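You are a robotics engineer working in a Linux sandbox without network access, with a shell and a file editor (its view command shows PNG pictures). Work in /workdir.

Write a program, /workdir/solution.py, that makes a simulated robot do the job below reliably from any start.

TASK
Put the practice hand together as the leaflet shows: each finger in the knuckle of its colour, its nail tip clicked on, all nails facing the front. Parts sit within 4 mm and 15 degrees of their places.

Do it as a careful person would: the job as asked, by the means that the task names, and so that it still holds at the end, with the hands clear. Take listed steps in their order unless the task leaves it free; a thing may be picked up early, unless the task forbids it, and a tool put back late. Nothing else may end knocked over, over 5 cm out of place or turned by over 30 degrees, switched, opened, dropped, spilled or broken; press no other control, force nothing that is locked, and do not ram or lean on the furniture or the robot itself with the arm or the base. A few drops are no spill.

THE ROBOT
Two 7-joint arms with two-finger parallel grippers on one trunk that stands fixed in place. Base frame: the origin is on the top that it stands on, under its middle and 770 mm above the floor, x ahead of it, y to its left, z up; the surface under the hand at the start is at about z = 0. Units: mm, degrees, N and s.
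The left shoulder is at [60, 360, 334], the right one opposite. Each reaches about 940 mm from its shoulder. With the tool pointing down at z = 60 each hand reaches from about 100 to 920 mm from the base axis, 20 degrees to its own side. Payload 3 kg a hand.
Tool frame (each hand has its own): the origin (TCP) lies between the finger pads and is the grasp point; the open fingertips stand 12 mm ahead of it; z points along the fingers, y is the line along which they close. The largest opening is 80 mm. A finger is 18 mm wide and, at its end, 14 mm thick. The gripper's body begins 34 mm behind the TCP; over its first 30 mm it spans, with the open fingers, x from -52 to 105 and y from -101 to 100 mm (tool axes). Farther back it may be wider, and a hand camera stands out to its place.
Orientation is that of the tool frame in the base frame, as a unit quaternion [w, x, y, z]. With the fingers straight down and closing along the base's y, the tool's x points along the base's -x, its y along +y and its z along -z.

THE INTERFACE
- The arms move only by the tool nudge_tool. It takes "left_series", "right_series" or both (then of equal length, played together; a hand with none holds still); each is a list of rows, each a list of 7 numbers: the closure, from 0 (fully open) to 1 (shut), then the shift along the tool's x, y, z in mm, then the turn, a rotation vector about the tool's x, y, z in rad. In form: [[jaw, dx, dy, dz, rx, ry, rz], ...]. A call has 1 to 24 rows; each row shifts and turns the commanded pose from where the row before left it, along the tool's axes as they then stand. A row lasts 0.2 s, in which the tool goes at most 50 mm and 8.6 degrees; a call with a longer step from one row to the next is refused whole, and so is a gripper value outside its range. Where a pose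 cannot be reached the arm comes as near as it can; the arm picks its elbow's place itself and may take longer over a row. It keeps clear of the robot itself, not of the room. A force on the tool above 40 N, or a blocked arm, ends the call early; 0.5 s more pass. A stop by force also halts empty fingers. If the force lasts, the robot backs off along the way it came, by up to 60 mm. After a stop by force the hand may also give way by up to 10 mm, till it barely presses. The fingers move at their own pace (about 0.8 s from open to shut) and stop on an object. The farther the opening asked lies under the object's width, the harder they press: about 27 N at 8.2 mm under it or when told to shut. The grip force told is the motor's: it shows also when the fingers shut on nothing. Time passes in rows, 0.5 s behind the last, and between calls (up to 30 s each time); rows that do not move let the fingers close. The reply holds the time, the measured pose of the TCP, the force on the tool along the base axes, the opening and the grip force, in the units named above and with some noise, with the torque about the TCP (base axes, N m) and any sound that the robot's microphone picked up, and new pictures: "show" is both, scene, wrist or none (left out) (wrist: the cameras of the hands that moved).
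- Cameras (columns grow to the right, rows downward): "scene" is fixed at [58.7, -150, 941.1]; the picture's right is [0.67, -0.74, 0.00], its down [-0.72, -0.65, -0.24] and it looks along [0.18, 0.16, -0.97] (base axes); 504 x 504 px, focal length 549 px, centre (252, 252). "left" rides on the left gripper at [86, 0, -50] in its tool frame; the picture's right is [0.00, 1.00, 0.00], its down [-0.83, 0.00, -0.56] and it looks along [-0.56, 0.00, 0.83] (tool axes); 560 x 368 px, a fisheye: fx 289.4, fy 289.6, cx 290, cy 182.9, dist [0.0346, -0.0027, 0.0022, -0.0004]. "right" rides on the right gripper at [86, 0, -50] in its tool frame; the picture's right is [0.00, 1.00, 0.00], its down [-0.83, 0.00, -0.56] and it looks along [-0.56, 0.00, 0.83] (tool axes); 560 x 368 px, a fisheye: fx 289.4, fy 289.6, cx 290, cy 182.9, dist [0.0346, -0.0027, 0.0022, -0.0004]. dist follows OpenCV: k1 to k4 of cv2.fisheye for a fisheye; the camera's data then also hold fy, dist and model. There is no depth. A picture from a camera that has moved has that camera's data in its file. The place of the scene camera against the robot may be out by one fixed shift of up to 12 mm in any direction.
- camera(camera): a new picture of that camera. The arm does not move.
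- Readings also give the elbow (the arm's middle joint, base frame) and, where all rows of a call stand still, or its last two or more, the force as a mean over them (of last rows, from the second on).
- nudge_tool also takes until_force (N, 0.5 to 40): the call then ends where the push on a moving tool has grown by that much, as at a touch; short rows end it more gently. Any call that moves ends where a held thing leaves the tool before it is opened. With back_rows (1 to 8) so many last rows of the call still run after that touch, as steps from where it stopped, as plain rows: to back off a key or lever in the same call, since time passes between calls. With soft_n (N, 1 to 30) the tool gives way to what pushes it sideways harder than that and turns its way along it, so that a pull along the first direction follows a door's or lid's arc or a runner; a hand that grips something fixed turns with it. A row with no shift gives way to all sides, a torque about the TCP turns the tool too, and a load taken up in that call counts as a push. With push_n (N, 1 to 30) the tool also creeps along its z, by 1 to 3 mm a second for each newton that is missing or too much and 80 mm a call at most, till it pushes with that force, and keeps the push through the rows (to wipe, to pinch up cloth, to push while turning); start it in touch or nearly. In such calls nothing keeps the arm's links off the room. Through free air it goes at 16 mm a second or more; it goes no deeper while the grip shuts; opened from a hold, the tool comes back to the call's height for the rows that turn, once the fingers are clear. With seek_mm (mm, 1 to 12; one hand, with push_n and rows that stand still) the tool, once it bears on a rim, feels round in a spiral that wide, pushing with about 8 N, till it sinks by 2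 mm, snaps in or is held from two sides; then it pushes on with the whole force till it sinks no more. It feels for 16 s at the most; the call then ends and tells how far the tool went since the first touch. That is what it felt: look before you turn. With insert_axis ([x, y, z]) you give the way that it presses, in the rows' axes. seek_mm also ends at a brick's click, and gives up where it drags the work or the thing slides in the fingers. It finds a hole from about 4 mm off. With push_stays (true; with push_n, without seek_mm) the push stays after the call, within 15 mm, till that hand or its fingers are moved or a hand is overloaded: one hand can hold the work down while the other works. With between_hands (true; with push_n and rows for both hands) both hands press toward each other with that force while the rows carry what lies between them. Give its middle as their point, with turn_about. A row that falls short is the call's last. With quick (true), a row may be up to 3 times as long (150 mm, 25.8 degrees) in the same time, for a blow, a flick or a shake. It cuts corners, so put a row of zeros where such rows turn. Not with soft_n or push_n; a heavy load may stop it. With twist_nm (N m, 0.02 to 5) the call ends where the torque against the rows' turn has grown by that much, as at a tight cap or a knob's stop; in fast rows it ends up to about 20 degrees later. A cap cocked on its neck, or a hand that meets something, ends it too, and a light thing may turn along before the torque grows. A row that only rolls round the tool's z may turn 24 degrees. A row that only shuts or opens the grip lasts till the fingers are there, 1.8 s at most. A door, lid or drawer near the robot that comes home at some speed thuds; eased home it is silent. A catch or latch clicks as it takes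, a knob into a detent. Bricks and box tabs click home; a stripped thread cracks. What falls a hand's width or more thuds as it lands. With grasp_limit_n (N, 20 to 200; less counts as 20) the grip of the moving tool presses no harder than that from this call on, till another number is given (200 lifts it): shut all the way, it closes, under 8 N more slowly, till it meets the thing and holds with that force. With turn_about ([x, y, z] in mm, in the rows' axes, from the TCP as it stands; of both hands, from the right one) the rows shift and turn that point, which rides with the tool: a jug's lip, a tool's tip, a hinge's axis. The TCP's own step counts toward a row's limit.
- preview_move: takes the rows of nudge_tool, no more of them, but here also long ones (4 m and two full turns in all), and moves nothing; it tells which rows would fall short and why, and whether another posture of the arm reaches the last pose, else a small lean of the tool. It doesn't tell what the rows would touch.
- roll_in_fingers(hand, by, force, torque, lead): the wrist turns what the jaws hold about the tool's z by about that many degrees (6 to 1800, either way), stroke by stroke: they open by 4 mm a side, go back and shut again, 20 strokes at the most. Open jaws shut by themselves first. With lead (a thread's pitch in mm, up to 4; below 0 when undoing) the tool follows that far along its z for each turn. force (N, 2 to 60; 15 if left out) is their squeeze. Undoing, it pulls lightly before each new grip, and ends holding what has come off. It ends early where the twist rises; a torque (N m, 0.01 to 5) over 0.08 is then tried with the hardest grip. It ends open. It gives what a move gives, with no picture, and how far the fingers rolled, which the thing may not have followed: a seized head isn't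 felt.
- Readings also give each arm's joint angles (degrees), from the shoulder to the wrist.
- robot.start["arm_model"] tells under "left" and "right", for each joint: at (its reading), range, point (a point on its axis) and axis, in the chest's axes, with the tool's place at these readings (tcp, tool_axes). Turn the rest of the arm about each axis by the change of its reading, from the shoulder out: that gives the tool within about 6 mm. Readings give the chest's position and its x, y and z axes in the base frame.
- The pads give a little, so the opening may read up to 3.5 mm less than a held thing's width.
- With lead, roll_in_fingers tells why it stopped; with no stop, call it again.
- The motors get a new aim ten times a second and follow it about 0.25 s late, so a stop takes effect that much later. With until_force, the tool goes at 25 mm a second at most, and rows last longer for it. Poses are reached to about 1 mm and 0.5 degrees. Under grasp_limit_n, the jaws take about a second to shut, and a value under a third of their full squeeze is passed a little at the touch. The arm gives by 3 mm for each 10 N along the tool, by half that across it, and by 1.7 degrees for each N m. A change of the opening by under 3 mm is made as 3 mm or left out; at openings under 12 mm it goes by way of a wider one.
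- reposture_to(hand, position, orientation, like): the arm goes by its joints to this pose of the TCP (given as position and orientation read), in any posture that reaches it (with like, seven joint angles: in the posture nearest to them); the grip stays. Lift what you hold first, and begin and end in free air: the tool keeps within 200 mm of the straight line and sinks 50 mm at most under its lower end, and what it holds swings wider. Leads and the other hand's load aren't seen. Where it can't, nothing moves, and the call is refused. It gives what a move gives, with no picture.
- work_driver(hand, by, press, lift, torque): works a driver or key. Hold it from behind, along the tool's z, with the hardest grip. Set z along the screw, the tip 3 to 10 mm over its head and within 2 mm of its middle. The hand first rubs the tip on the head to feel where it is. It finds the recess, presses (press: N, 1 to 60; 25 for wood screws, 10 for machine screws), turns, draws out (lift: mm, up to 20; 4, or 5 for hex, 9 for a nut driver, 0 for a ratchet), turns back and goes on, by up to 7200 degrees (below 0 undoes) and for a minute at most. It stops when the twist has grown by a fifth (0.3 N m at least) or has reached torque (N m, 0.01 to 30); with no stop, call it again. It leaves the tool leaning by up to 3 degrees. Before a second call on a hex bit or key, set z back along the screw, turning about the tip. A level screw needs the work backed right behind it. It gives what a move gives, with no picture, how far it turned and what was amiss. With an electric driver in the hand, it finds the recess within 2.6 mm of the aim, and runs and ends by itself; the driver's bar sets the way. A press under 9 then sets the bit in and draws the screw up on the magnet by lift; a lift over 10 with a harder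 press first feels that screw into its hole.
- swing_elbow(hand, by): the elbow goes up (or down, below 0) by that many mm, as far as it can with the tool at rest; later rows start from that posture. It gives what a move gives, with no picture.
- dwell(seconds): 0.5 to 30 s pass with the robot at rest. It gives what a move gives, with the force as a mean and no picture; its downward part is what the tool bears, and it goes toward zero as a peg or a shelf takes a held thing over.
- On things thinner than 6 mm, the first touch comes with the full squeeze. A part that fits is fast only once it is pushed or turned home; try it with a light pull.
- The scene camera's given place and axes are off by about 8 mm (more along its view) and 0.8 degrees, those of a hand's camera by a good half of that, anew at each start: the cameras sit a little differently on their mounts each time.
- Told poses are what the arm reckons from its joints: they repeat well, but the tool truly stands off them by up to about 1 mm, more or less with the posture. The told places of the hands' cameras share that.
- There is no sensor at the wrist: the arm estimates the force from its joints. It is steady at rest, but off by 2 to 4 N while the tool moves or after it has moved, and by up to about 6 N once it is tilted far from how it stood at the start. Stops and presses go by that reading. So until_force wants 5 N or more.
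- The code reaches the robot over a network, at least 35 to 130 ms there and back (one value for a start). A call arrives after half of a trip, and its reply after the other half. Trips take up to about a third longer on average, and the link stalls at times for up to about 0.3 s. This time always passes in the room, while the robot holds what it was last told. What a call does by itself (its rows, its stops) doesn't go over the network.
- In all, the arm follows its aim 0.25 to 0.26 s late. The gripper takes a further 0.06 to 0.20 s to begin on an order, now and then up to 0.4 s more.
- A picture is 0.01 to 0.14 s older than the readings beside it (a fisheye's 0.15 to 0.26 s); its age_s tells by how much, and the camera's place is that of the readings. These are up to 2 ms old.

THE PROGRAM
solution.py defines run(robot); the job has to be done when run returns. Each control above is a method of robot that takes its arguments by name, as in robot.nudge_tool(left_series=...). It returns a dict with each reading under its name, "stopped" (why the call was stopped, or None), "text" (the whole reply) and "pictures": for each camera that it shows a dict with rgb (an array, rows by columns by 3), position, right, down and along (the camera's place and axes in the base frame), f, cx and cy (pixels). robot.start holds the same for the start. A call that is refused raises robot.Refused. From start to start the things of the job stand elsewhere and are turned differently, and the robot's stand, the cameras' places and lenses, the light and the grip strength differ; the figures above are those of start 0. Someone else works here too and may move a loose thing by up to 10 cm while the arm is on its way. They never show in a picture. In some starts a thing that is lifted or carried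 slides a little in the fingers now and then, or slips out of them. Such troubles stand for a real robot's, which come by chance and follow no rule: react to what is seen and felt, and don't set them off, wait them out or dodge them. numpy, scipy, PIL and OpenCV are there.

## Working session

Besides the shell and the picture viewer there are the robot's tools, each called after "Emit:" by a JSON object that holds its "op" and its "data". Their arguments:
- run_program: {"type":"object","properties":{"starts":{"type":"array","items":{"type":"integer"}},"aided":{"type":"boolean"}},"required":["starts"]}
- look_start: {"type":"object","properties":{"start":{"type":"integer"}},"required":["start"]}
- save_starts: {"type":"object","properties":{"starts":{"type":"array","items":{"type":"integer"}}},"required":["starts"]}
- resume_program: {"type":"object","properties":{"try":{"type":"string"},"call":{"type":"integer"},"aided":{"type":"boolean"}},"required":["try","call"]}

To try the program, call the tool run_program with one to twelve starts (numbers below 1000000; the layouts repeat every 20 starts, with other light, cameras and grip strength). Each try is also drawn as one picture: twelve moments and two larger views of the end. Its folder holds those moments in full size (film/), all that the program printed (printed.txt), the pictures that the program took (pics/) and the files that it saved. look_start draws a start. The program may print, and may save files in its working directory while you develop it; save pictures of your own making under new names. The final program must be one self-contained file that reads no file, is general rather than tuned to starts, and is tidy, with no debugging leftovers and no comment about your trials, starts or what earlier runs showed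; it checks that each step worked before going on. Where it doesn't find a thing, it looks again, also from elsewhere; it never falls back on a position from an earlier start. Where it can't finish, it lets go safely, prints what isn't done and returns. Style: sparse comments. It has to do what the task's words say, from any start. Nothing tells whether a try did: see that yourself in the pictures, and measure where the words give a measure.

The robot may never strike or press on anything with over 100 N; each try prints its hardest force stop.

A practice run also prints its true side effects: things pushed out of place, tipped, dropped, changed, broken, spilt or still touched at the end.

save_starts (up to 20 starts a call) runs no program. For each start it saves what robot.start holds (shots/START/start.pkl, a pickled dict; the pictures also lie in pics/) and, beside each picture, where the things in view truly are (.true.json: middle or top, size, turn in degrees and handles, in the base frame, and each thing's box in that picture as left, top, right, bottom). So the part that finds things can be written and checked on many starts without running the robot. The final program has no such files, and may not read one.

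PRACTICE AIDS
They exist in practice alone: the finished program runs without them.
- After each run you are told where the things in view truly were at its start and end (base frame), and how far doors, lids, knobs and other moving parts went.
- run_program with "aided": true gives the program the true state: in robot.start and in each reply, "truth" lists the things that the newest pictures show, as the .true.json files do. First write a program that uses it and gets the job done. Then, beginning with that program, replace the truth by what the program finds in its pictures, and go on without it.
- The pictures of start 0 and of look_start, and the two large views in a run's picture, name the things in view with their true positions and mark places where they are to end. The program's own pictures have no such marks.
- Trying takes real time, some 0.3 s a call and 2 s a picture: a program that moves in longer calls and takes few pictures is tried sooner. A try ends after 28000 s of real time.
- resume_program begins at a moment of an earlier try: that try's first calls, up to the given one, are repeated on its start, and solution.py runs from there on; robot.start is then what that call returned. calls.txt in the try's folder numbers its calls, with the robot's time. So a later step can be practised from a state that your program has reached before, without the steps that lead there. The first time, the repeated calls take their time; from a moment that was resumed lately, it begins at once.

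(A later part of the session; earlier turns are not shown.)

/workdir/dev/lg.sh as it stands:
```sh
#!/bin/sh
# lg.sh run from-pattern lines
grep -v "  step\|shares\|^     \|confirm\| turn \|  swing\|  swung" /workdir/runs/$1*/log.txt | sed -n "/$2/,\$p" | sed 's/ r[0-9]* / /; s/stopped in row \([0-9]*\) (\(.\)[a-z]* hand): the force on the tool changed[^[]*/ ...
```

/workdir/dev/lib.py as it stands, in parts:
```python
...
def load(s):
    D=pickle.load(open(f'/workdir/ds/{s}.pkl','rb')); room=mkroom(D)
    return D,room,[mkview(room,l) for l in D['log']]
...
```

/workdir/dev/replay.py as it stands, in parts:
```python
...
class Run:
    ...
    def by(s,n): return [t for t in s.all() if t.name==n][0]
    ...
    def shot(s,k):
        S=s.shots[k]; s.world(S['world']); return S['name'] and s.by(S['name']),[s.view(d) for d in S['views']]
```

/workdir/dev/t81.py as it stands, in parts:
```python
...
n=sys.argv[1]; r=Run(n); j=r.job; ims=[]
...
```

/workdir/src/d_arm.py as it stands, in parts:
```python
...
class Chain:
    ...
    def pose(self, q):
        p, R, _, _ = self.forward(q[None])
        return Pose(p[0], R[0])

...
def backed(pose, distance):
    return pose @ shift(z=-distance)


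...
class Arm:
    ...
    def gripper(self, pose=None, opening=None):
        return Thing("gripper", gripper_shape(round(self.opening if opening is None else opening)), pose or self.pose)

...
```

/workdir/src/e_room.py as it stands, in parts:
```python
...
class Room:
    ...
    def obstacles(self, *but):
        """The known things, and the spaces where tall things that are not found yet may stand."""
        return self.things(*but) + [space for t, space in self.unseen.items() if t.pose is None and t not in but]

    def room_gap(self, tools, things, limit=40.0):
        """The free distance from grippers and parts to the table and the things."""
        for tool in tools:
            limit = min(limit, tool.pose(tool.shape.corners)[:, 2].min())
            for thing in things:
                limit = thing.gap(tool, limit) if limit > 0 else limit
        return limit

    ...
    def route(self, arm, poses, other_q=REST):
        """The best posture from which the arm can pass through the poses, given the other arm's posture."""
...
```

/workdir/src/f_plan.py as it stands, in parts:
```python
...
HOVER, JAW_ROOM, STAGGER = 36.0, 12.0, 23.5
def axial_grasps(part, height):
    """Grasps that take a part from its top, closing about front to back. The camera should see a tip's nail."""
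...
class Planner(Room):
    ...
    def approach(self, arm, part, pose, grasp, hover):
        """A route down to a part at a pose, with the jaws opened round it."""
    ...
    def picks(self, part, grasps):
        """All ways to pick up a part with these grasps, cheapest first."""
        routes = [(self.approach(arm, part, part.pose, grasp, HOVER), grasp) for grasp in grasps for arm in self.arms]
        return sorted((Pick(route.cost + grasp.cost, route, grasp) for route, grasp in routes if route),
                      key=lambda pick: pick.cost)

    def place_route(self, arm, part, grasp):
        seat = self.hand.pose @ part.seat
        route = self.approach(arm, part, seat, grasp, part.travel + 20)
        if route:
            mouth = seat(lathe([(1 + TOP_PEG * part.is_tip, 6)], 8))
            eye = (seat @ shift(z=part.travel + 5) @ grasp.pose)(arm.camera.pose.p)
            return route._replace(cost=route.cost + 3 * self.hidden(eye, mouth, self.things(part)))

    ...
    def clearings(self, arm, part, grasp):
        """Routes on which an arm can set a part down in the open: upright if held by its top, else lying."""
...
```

```bash
cd /workdir && cat src/c_vision.py
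```

```text
# Pictures, and fitting shapes to their edges.

OPPONENT = np.array([[0.5, 0.5, 0.5], [1.8, -1.8, 0], [0.8, 0.8, -1.6]], np.float32)
Outline = namedtuple("Outline", "pixels normals points")

# Colours as pinkness, warmth and lightness against the table's wood: label, mean, spread.
TONES = [
    (WOOD, (0.03, 0.09, -0.25), (0.05, 0.09, 0.22)), (WOOD, (-0.02, 0, 0), (0.04, 0.08, 0.12)),
    (WOOD, (0.08, -0.05, -0.05), (0.035, 0.08, 0.16)),
    (WOOD, (0.06, -0.22, 0.12), (0.04, 0.1, 0.13)), (SKIN, (0.21, -0.14, -0.44), (0.05, 0.12, 0.28)),
    (SKIN, (0.17, -0.22, -0.08), (0.04, 0.07, 0.15)), (SKIN, (0.15, -0.37, 0.22), (0.04, 0.08, 0.13)),
    (WHITE, (0.15, -0.53, 0.08), (0.04, 0.07, 0.2)), (WHITE, (0.13, -0.64, 0.44), (0.04, 0.08, 0.15)),
    (DARK, (0.2, -0.54, -1.2), (0.08, 0.22, 0.35)), (DARK, (0.17, -0.77, -0.64), (0.05, 0.1, 0.18)),
    (RED, (1.4, 0.85, -1.2), (0.45, 0.3, 0.4)), (RED, (0.6, 0.2, -0.65), (0.2, 0.24, 0.45)),
    (YELLOW, (-1.1, 1, -0.6), (0.3, 0.3, 0.3)), (YELLOW, (-0.4, 0.2, -0.35), (0.2, 0.24, 0.35)),
    (GREEN, (-1, -0.4, -1), (0.5, 0.25, 0.35)), (GREEN, (-0.3, -0.35, -0.5), (0.2, 0.15, 0.4)),
    (BLUE, (0.85, -1.6, -1.1), (0.22, 0.45, 0.35)), (BLUE, (0.52, -0.85, -0.6), (0.14, 0.2, 0.45)),
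    (BLUE, (0.62, -0.55, -0.95), (0.15, 0.22, 0.3)), (PURPLE, (1.6, -0.8, -1), (0.5, 0.18, 0.35)),
    (PURPLE, (0.75, -0.52, -0.6), (0.22, 0.14, 0.45)),
]
TONE_LOW, TONE_STEP, TONE_CELLS = np.array([-1.2, -1.8, -1.8]), np.array([0.02, 0.04, 0.1]), (140, 72, 26)


@functools.lru_cache(None)
def chances():
    """For each label, how likely a pixel in each cell of colour belongs to it."""
    cells = (TONE_LOW + TONE_STEP * np.indices(TONE_CELLS).reshape(3, -1).T).astype(np.float32)
    table = np.zeros((OTHER + 1, len(cells)), np.float32)
    for label, mean, spread in TONES:
        table[label] += (1 + (((cells - mean) / spread) ** 2).sum(1) / 8) ** -5.5 / np.prod(spread)
    table /= table.sum(0)
    table[OTHER] = 1 - table[WOOD]
    table[SKIN] += 0.7 * table[WHITE]
    return table


def picture_axes(picture):
    return Rotation.from_matrix(np.array([picture["right"], picture["down"], picture["along"]]).T).as_matrix()


class Camera:
    """A wrist camera; its pose is its place on the gripper."""

    def __init__(self, picture, tool):
        self.pose = self.told = tool.inv @ Pose(picture["position"], picture_axes(picture))
        self.size = np.array(picture["rgb"].shape[1::-1])
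        self.focal = np.array([picture["f"], picture["fy"]], np.float32)
        self.centre = np.array([picture["cx"], picture["cy"]], np.float32)
        self.lens = np.array([*picture["dist"][::-1], 1], np.float32)
        self.wood = []

    def bent(self, angle):
        return angle * np.polyval(self.lens, angle * angle)

    def pixels(self, x, y, z):
        r = np.sqrt(x * x + y * y) + 1e-6
        scale = self.bent(np.minimum(np.arctan2(r, z), 1.6)) / r
        return x * scale * self.focal[0] + self.centre[0], y * scale * self.focal[1] + self.centre[1]

    def cells(self, rgb):
        """The colour cell of each pixel."""
        r, g, b = np.log(cv2.GaussianBlur(rgb.astype(np.float32), (0, 0), 0.6) + 12).transpose(2, 0, 1)
        tones = np.stack([r + b - 2 * g, r - b, (r + g + b) / 3], -1)
        some = tones[::4, ::4].reshape(-1, 3)
        wood = some[(some[:, 1] > 0.35) & (some[:, 0] < 0)]
        usual = np.median(wood if len(wood) > len(some) / 10 else some, axis=0)
        if len(wood) > len(some) / 4:
            self.wood.append(usual[:2].copy())
        if self.wood:
            usual[:2] = np.median(self.wood, axis=0)
        index = np.rint((tones - usual - TONE_LOW) / TONE_STEP).astype(int)
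        return np.ravel_multi_index(index.transpose(2, 0, 1), TONE_CELLS, mode="clip").astype(np.int32)

    def rays(self, pixels):
        flat, angles = (pixels - self.centre) / self.focal, np.linspace(0, 1.6, 400)
        r = np.linalg.norm(flat, axis=1) + 1e-9
        angle = np.interp(r, self.bent(angles), angles)
        return np.c_[flat * (np.sin(angle) / r)[:, None], np.cos(angle)]


class View:
    """A picture; its pose is that of the tool which took it."""

    def __init__(self, picture, arm):
        self.camera, self.rgb = arm.camera, picture["rgb"]
        self.cells = self.camera.cells(self.rgb)
        self.pose = self.told = Pose(arm.pose.p, picture_axes(picture) @ arm.camera.told.R.T)
        self.carried = arm.tools(self.pose)
        self.contrast = self.rgb.astype(np.float32) @ OPPONENT.T

    @property
    def eye(self):
        return self.pose @ self.camera.pose

    def project(self, points):
        return np.stack(self.camera.pixels(*self.eye.inv(points).T), -1)

    def rays(self, pixels):
        return self.camera.rays(pixels) @ self.eye.R.T

    def cast(self, pieces, pixels):
        """For each pixel the nearest of the placed pieces (-1 for none), the mark on it and its distance."""
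        eye, rays = self.eye.p, self.rays(pixels)
        first, mark, depth = np.full(len(rays), -1), np.zeros(len(rays), int), np.full(len(rays), 5000.0)
        for i, (piece, pose) in enumerate(pieces):
            origin, local = (eye - pose.p) @ pose.R, rays @ pose.R
            distance = piece.hit(origin, local)
            nearer = np.flatnonzero(distance < depth)
            first[nearer], depth[nearer] = i, distance[nearer]
            mark[nearer] = piece.patch(origin + local[nearer] * distance[nearer, None])
        return first, mark, depth

    def in_the_way(self, thing, others):
        """The pieces of other things that may hide some of a thing."""
        eye = self.eye.p
        axis, distance = unit(thing.centre - eye), norm(thing.centre - eye)
        found = []
        for other in [*others, *(t for t in self.carried if t.name != thing.name)]:
            for piece in other.shape.pieces:
                offset = other.pose(piece.centre) - eye
                along = offset @ axis
                reach = piece.radius + 1.3 * thing.shape.radius * max(0, along + piece.radius) / distance
                if along - piece.radius < distance + thing.shape.radius and norm(offset - along * axis) < reach:
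                    found.append((piece, other.pose))
        return found

    def outline(self, thing, others):
        """The edges that a thing should show: their pixels, their normals and their points on the thing."""
        pieces = [(piece, thing.pose) for piece in thing.shape.pieces]
        exact = np.array([piece.exact for piece, _ in pieces])
        corners = self.project(thing.pose(np.vstack([piece.corners for piece, _ in pieces if piece.exact])))
        low, high = np.maximum(corners.min(0) - 4, 6), np.minimum(corners.max(0) + 4, self.camera.size - 6)
        if (high - low < 8).any():
            return None
        pieces += self.in_the_way(thing, others)
        exact = np.r_[exact, np.zeros(len(pieces) + 1 - len(exact), bool)]

        def regions(pixels):
            first, mark, depth = self.cast(pieces, pixels)
            return np.where(exact[first], 1 + 16 * first + mark, 0), depth - 1.5 * ~exact[first]

        step = np.clip(np.sqrt(np.prod(high - low)) / 70, 1.2, 3)
        grid = np.stack(np.meshgrid(*(np.arange(a, b, step) for a, b in zip(low, high))), -1)
        region = regions(grid.reshape(-1, 2))[0].reshape(grid.shape[:2])
        across, down = region[:, 1:] != region[:, :-1], region[1:] != region[:-1]
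        a, b = np.r_[grid[:, :-1][across], grid[:-1][down]], np.r_[grid[:, 1:][across], grid[1:][down]]
        if len(a) < 10:
            return None
        region_a = np.r_[region[:, :-1][across], region[:-1][down]]
        for _ in range(4):
            middle = (a + b) / 2
            same = (regions(middle)[0] == region_a)[:, None]
            a, b = np.where(same, middle, a), np.where(same, b, middle)
        sides, depths = (found.reshape(2, -1) for found in regions(np.r_[a, b]))
        pixels = (a + b) / 2
        keys = np.c_[pixels, 100 * np.sort(sides.T)]
        spacing, near = cKDTree(keys).query(keys, 5)
        local = pixels[near] - pixels[near].mean(1, keepdims=True)
        spread, axes = np.linalg.eigh(local.transpose(0, 2, 1) @ local)
        keep = (spread[:, 0] < 0.03 * spread[:, 1]) & (spacing[:, -1] < 4 * step)
        keep &= np.choose(depths.argmin(0), sides) > 0
        points = self.eye.p + self.rays(pixels) * depths.min(0)[:, None]
        return Outline(pixels[keep], axes[keep, :, 0], thing.pose.inv(points[keep])) if keep.any() else None

    def slopes(self, pixels, normals, reach):
        """The contrast across each edge at half-pixel steps within reach."""
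        steps = np.arange(-reach - 1, reach + 1.1, 0.5)
        line = pixels[:, None] + normals[:, None] * steps[:, None]
        along = (normals[:, ::-1] * (1, -1))[:, None]
        profile = sum(cv2.remap(self.contrast, (line + k * along).astype(np.float32), None, cv2.INTER_CUBIC)
                      for k in (-1, 0, 1)) / 3
        return np.linalg.norm(profile[:, 4:] - profile[:, :-4], axis=-1)

    def edges(self, pixels, normals, reach):
        """How far along each normal the picture has its edge, and how much that edge counts."""
        slopes = self.slopes(pixels, normals, reach)
        peak = slopes[:, 1:-1].argmax(1) + 1
        before, top, after = np.take_along_axis(slopes, peak[:, None] + (-1, 0, 1), 1).T
        offset = (peak + 0.5 * (before - after) / np.minimum(before - 2 * top + after, -1e-6)) / 2 - reach
        weight = (top >= np.maximum(before, after)) * np.clip((top - 8) / 30, 0, 1)
        return np.where(weight > 0, offset, 0), weight


def leeway(shifts, degrees, frame=Pose()):
    """How firmly a guessed pose holds, given how far it may be off along and about the axes of a frame on it."""
    spread = np.r_[np.broadcast_to(shifts, 3), np.radians(np.broadcast_to(degrees, 3))]
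    change = np.kron(np.eye(2), frame.R.T)
    change[:3, 3:] = frame.R.T @ np.cross(frame.p, np.eye(3))
    return change.T @ np.diag(spread ** -2.0) @ change


def refine(free, views, others, reaches):
    """Fits poses to the edges in the views, searching as many pixels far as each of the reaches says.

    `free` maps things, cameras and views to their leeway. Returns the share of the edges that were met.
    """
    things = [item for item in free if isinstance(item, Thing)]
    anchors = [getattr(item, "told", item.pose) for item in free]
    firmness = block_diag(*free.values())
    met = 0.0
    for reach in reaches:
        rows, offsets, weights = [], [], []
        for view, thing in itertools.product(views, things):
            outline = view.outline(thing, [t for t in (*things, *others) if t is not thing])
            if outline is None:
                continue
            points = thing.pose(outline.points)
            slope = np.stack([((view.project(points + 0.2 * axis) - view.project(points - 0.2 * axis))
                               * outline.normals).sum(1) / 0.4 for axis in (X, Y, Z)], 1)
            moved = {thing: (1, thing.pose), view.camera: (-1, view.eye), view: (-1, view.pose)}
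            row = np.zeros((len(points), len(free), 6))
            for i, item in enumerate(free):
                if item in moved:
                    sign, frame = moved[item]
                    row[:, i] = sign * np.c_[slope @ frame.R, np.cross(points - frame.p, slope) @ frame.R]
            offset, weight = view.edges(outline.pixels, outline.normals, reach)
            rows.append(row.reshape(len(points), -1)), offsets.append(offset), weights.append(weight)
        if not rows:
            return 0.0
        rows, offsets, weights = map(np.concatenate, (rows, offsets, weights))
        pull = firmness @ np.concatenate([item.pose.step_to(anchor) for item, anchor in zip(free, anchors)])
        step = np.zeros(rows.shape[1])
        for scale in np.geomspace(reach, max(reach / 5, 0.6), 6):
            weighted = rows.T * (weights / 4 / (1 + ((offsets - rows @ step) / scale) ** 2) ** 2)
            step = np.linalg.solve(weighted @ rows + firmness, weighted @ offsets + pull)
        for item, change in zip(free, step.reshape(-1, 6)):
            item.pose = item.pose.nudged(change)
        met = np.mean((weights > 0) * np.exp(-(offsets - rows @ step) ** 2))
    return met


def refine_best(guesses, free, views, others, reaches):
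    """Refines from each guess, a dict of poses, and keeps the result that meets most edges."""
    before, results = {item: item.pose for item in free}, []
    for guess in guesses:
        for item, pose in {**before, **guess}.items():
            item.pose = pose
        results.append((refine(free, views, others, reaches), {item: item.pose for item in free}))
    met, poses = max(results, key=lambda result: result[0])
    for item, pose in poses.items():
        item.pose = pose
    return met


def read_turn(pegs, views, others, spins, doubt=0.0):
    """The spin of a finger's keyed pegs that fits best, as a pose. With doubt, a change needs that much more evidence."""
    given, found = pegs.pose, []
    for spin in spins:
        pegs.pose = given @ turn(Z, spin)
        met = refine({pegs: leeway((0.5, 0.5, 0.3), (0.1, 0.1, 15))}, views, others, (2, 2, 1.5))
        outlines = [(view, view.outline(pegs, others)) for view in views]
        slopes = np.concatenate([[0]] + [view.slopes(o.pixels, o.normals, 1)[:, 2] for view, o in outlines if o])
        change = (given.inv @ pegs.pose).angle
        found.append((met + np.log(8 + slopes).mean() - doubt * ((change > 8) + change / 40), pegs.pose))
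    return spun_like(given, max(found, key=lambda result: result[0])[1])
```

```bash
cd /workdir && python3 - <<'EOF'
import json,numpy as np
for s in range(20):
    T={t['name']:t for t in json.load(open('shots/%d/pics/000_scene.true.json'%s))['things']} if False else None
    d=json.load(open('shots/%d/pics/000_scene.true.json'%s))['things']
    if s==0: print(d[0])
    T={t['name']:t for t in d}
    if 'nail tip board' not in T: continue
    b=T['nail tip board']; a=np.radians(b['turn'] if 'turn' in b else b['turned'])
    R=np.array([[np.cos(a),np.sin(a)],[-np.sin(a),np.cos(a)]])
    print(s,[ (n[:3],(R@(np.array(t['middle'][:2])-b['middle'][:2])).round().astype(int).tolist(),int(t['middle'][2])) for n,t in T.items() if n.endswith('nail tip')])
    if s>7: break
EOF
sed -n '/trouble#95/,$p' runs/033_start51/log.txt | grep "fetch\|grip\|step\|fit#" | head -6 | cut -c1-120
```

```text
{'name': 'practice hand', 'centre': [256.0, 20.0, 66.0], 'size': [150.0, 110.0, 131.0], 'yaw': -91.0, 'tilt': 0, 'foot_top_z': [0.0, 131.0], 'box': [197, 187, 301, 287]}
c402 t643 r619 trouble#95 the left arm was stopped: stopped in row 10 (left hand): the force on the tool changed by as m
c476 t775 r716 fetch thumb nail tip left 4.47 False
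c486 t806 r733 fit#97 thumb nail tip 0.86 [ 0.55 -0.28 -0.95  0.   -0.78  0.17]
c487 t807 r734   step [ 0.21 -0.87 31.26 -0.07  0.31  0.03] [ 0.04 -0.91]
c488 t808 r734   step [ 0.18 -0.28 26.07 -0.07  0.31  0.03] [ 0.04 -0.31]
c490 t812 r737 grip -1.10 [ 0.09 -1.11  1.41] [ 1.3 -1.5  2.6]Traceback (most recent call last):
  File "<stdin>", line 8, in <module>
KeyError: 'turned'
```

```bash
cd /workdir && python3 - <<'EOF'
import json,numpy as np
for s in range(12):
    d=json.load(open('shots/%d/pics/000_scene.true.json'%s))['things']
    T={t['name']:t for t in d}
    if 'nail tip board' not in T: continue
    b=T['nail tip board']; a=np.radians(b['yaw'])
    R=np.array([[np.cos(a),np.sin(a)],[-np.sin(a),np.cos(a)]])
    print(s,b['size'],[ (n[:3],(R@(np.array(t['centre'][:2])-b['centre'][:2])).round().astype(int).tolist()) for n,t in T.items() if n.endswith('nail tip') and t['centre'][2]>28])
EOF
cd dev; cat t81.py
```

```text
0 [170.0, 130.0, 17.0] [('red', [-29, -35]), ('blu', [-55, 29]), ('pur', [55, 29])]
1 [170.0, 130.0, 17.0] [('red', [-28, -36]), ('yel', [1, 29]), ('gre', [28, -36]), ('blu', [-55, 30]), ('pur', [56, 29])]
2 [170.0, 130.0, 17.0] [('yel', [0, 30]), ('gre', [29, -35]), ('blu', [-55, 30]), ('pur', [55, 30])]
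3 [170.0, 130.0, 17.0] [('red', [-29, -36]), ('yel', [-1, 29]), ('gre', [27, -36]), ('pur', [55, 29])]
6 [170.0, 130.0, 17.0] [('red', [-29, -35]), ('yel', [0, 30]), ('blu', [-55, 30])]
7 [170.0, 130.0, 17.0] [('red', [-29, -35]), ('blu', [-56, 30]), ('pur', [55, 29])]
8 [170.0, 130.0, 17.0] [('yel', [0, 29]), ('gre', [29, -35])]
9 [170.0, 130.0, 17.0] [('yel', [0, 29]), ('gre', [28, -35]), ('blu', [-55, 29]), ('pur', [54, 30])]
10 [170.0, 130.0, 17.0] [('red', [-28, -36]), ('yel', [-1, 30]), ('gre', [28, -35]), ('pur', [55, 30])]
11 [170.0, 130.0, 17.0] [('yel', [-1, 29]), ('gre', [28, -36]), ('blu', [-55, 29]), ('pur', [55, 30])]
from replay import *
n=sys.argv[1]; r=Run(n); j=r.job; ims=[]
for k in map(int,sys.argv[3:]):
    p,views=r.shot(k); v=views[-1]; arm=v.arm; L=arm.load
    c=(j.hand.pose@L.seat).p if L else p.centre
    ims.append(label(overlay(v,[p]+([L.at(v.pose@arm.hold)] if L and L is not p else []),c,int(sys.argv[2]),480/2/int(sys.argv[2]),[t for t in j.things(p)]),'%s %d'%(n,k)))
mont(ims,'/workdir/v/a.png',3)
```

```bash
cd /workdir && grep "confirm" runs/033_start44/log.txt | grep finger | head -16 | sed 's/ r[0-9]* / /; s/  */ /g' | cut -c1-70 | awk '{print $2,$4,$6,$8,$9,$10}' | tr '\n' ';'; echo; sh dev/lg.sh 033_start46 'trouble#77' 16; cd dev; python3 t81.py 033_start46 60 75 76 80; grep -n "#7[89]\|#8[0-9]" ../runs/033_start46/log.txt | head -5 | cut -c1-90
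```

```text
t119 middle 0.78 256. 46.] ;t119 ring 0.75 236. 44.] ;t119 index 0.72 182. 41.] ;t119 little 0.83 201. 36.] ;t119 thumb 0.00 303. 11.] ;t153 middle 0.78 256. 46.] ;t153 ring 0.49 236. 44.] ;t153 index 0.56 182. 41.] ;t153 little 0.82 201. 36.] ;t153 thumb 0.48 301. 8.] ;t174 middle 0.77 256. 46.] ;t174 ring 0.44 236. 44.] ;t174 index 0.61 182. 41.] ;t174 little 0.78 201. 36.] ;t174 thumb 0.51 302. 11.] ;t415 ring 0.29 13. 148.] ;
c353 t561 trouble#77 the place of the thumb nail tip is not where it was @ assemble:1529 step:1543 insert:1665
c381 t605 bases ['nail tip board', 'finger block', 'practice hand']
c381 t605 either way [np.float32(24650.613), np.float32(-9404.193)]
c381 t605 bases met 0.71
c388 t618 calibrated 0.83 [array([ 0.68, -5.65, -9.11, 0.41, -0.07, -0.38]), array([-0.65, 4.47, -4.03, -0.17, 0.07, 0.18])]
c388 t618 survey#78 
c394 t631 load#79 thumb nail tip 0.75 [ 0.15 0.49 0.4 -0.22 0.1 -0.54]
c394 t631 base#80 practice hand 0.81 [-0.69 -0.12 -0. 0. 0. 0.08]
c394 t631 base#81 thumb finger 0.70 [ 0.46 0.43 -0. -0.14 0.47 0.11]
c397 t638 load#82 thumb nail tip 0.78 [ 0.15 0.44 0.35 -0.43 0.14 -0.86]
c397 t638 base#83 practice hand 0.72 [ 1.87 -0.02 -0. -0. -0. -0.03]
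c397 t638 base#84 thumb finger 0.69 [-0.57 0.18 -0.02 0.33 -0.23 0.23]
c400 t640 load#85 thumb nail tip 0.76 [ 0.15 0.46 0.35 -0.4 0.13 -0.95]
c400 t640 base#86 practice hand 0.71 [ 0.24 -0.01 -0. -0. -0. -0.05]
c400 t640 base#87 thumb finger 0.69 [-0.63 0.25 0.09 0.61 -0.43 0.01]
c404 t647 !nudge_tool ['heard: snap']
364:c388 t618 r594 survey#78 
386:c394 t631 r606 load#79 thumb nail tip 0.75 [ 0.15  0.49  0.4  -0.22  0.1  -0.54]
387:c394 t631 r606 base#80 practice hand 0.81 [-0.69 -0.12 -0.    0.    0.    0.08]
388:c394 t631 r606 base#81 thumb finger 0.70 [ 0.46  0.43 -0.   -0.14  0.47  0.11]
390:c397 t638 r613 load#82 thumb nail tip 0.78 [ 0.15  0.44  0.35 -0.43  0.14 -0.86]
```

View /workdir/v/a.png

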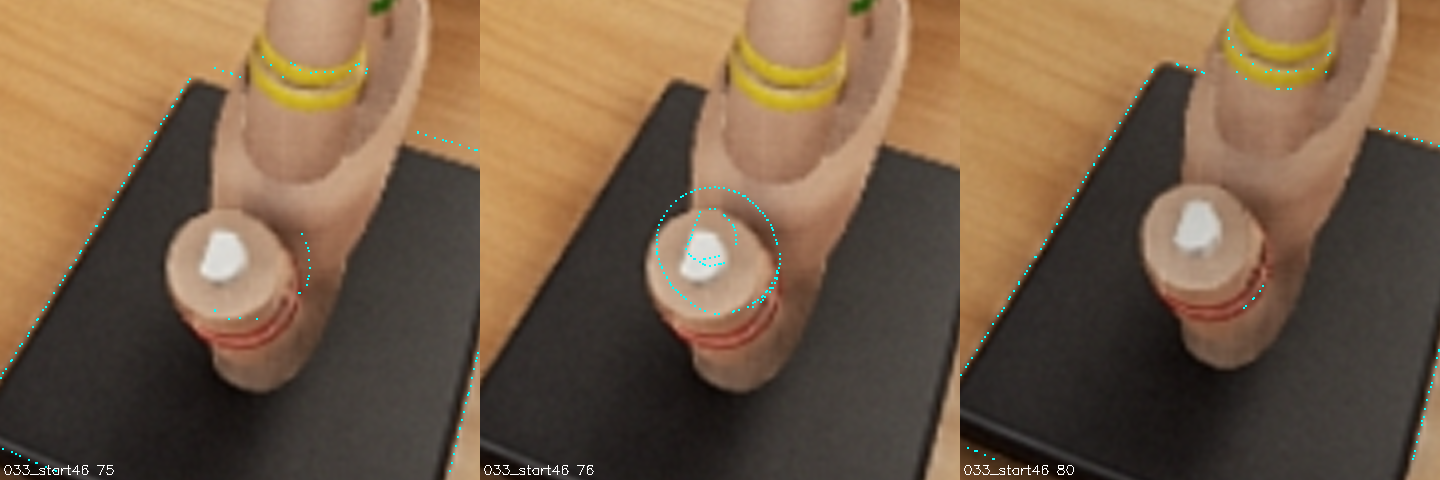

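```bash
cd /workdir && grep -h "calibrated" runs/033_start44/log.txt runs/033_start46/log.txt runs/033_start43/log.txt | sed 's/  */ /g' | cut -c1-170; cd dev; cat > t92.py <<'EOF'
from t65 import *
r=Run('033_start43'); j=r.job
for k in (52,101,102):
    r.shot(k); p=r.by('middle nail tip')
    for a in j.arms: a.load=None
    print(k,[q.name for q in j.tips if q.seated],j.hand.pose.p)
    pk=j.picks(p,axial_grasps(p,p.deep_hold))
    print('  picks',[(x.route.arm.side[0],round(x.cost,1)) for x in pk])
    for g in axial_grasps(p,p.deep_hold):
        seat=j.hand.pose@p.seat; tool=seat@g.pose
        gap=j.room_gap([j.arms[0].gripper(backed(tool,d),g.opening) for d in (0,14,28)],j.obstacles(p),8)
        print('    %.2f x'%g.cost,g.pose.R[:2,0].round(2),'gap %.1f'%gap,[(a.side[0],bool(j.approach(a,p,p.pose,g,HOVER)),bool(j.place_route(a,p,g))) for a in j.arms]) if k==101 else None
    if k==101:
        for x in pk[:4]: print('   clearing',x.route.arm.side,bool(next(j.clearings(x.route.arm,p,x.grasp),None)))
EOF
python3 t92.py
```

```text
c71 t119 r103 calibrated 0.85 [array([ 1.01, -1.05, -2.07, -0.4 , 0.72, 0.45]), array([-2.37, -0.74, 1.44, 0.06, 0.4 , -0.13])]
c485 t774 r712 calibrated 0.84 [array([ 1.12, -1.24, -2.07, -0.44, 0.65, 0.4 ]), array([-2.68, -0.18, 1.17, 0.16, 0.44, -0.1 ])]
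c69 t118 r112 calibrated 0.87 [array([ 0.68, -5.65, -9.11, 0.41, -0.07, -0.38]), array([-1.03, 4.57, -3.14, -0.19, 0.12, 0.19])]
c388 t618 r594 calibrated 0.83 [array([ 0.68, -5.65, -9.11, 0.41, -0.07, -0.38]), array([-0.65, 4.47, -4.03, -0.17, 0.07, 0.18])]
c67 t116 r87 calibrated 0.83 [array([-4.73, 1.18, 9.31, -0.33, -0.19, -0.36]), array([ 2.56, 3.56, -1.74, 0.08, -0.34, 0.05])]
c298 t507 r468 calibrated 0.79 [array([-4.73, 1.18, 9.31, -0.33, -0.19, -0.36]), array([ 3.1 , 4.4 , -2.86, 0.2 , -0.39, 0.08])]
c510 t829 r767 calibrated 0.83 [array([-4.64, 1.4 , 9.23, -0.31, -0.27, -0.34]), array([ 2.72, 4.02, -1.91, 0.12, -0.35, 0.05])]
52 [] [237.93  14.59  -0.25]
  picks []
101 ['ring nail tip', 'index nail tip', 'little nail tip', 'thumb nail tip'] [238.58  14.61  -0.26]
  picks []
    0.04 x [-0.95 -0.31] gap 6.5 [('l', False, True), ('r', False, True)]
    0.04 x [ 0.95 -0.31] gap 6.6 [('l', False, True), ('r', False, True)]
    0.16 x [-0.81 -0.59] gap 6.5 [('l', False, True), ('r', False, True)]
    0.16 x [ 0.81 -0.59] gap 6.6 [('l', False, True), ('r', False, True)]
    0.64 x [-1.  0.] gap 6.7 [('l', False, True), ('r', False, True)]
    0.64 x [ 1. -0.] gap 6.7 [('l', False, True), ('r', False, True)]
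    1.96 x [-0.95  0.31] gap 6.6 [('l', False, True), ('r', False, True)]
    1.96 x [0.95 0.31] gap 6.5 [('l', False, True), ('r', False, True)]
    4.00 x [-0.81  0.59] gap 6.6 [('l', False, True), ('r', False, True)]
    4.00 x [0.81 0.59] gap 6.5 [('l', False, True), ('r', False, True)]
102 ['ring nail tip', 'index nail tip', 'little nail tip', 'thumb nail tip'] [238.14  14.35   0.25]
  picks [('l', np.float64(5.0))]
```

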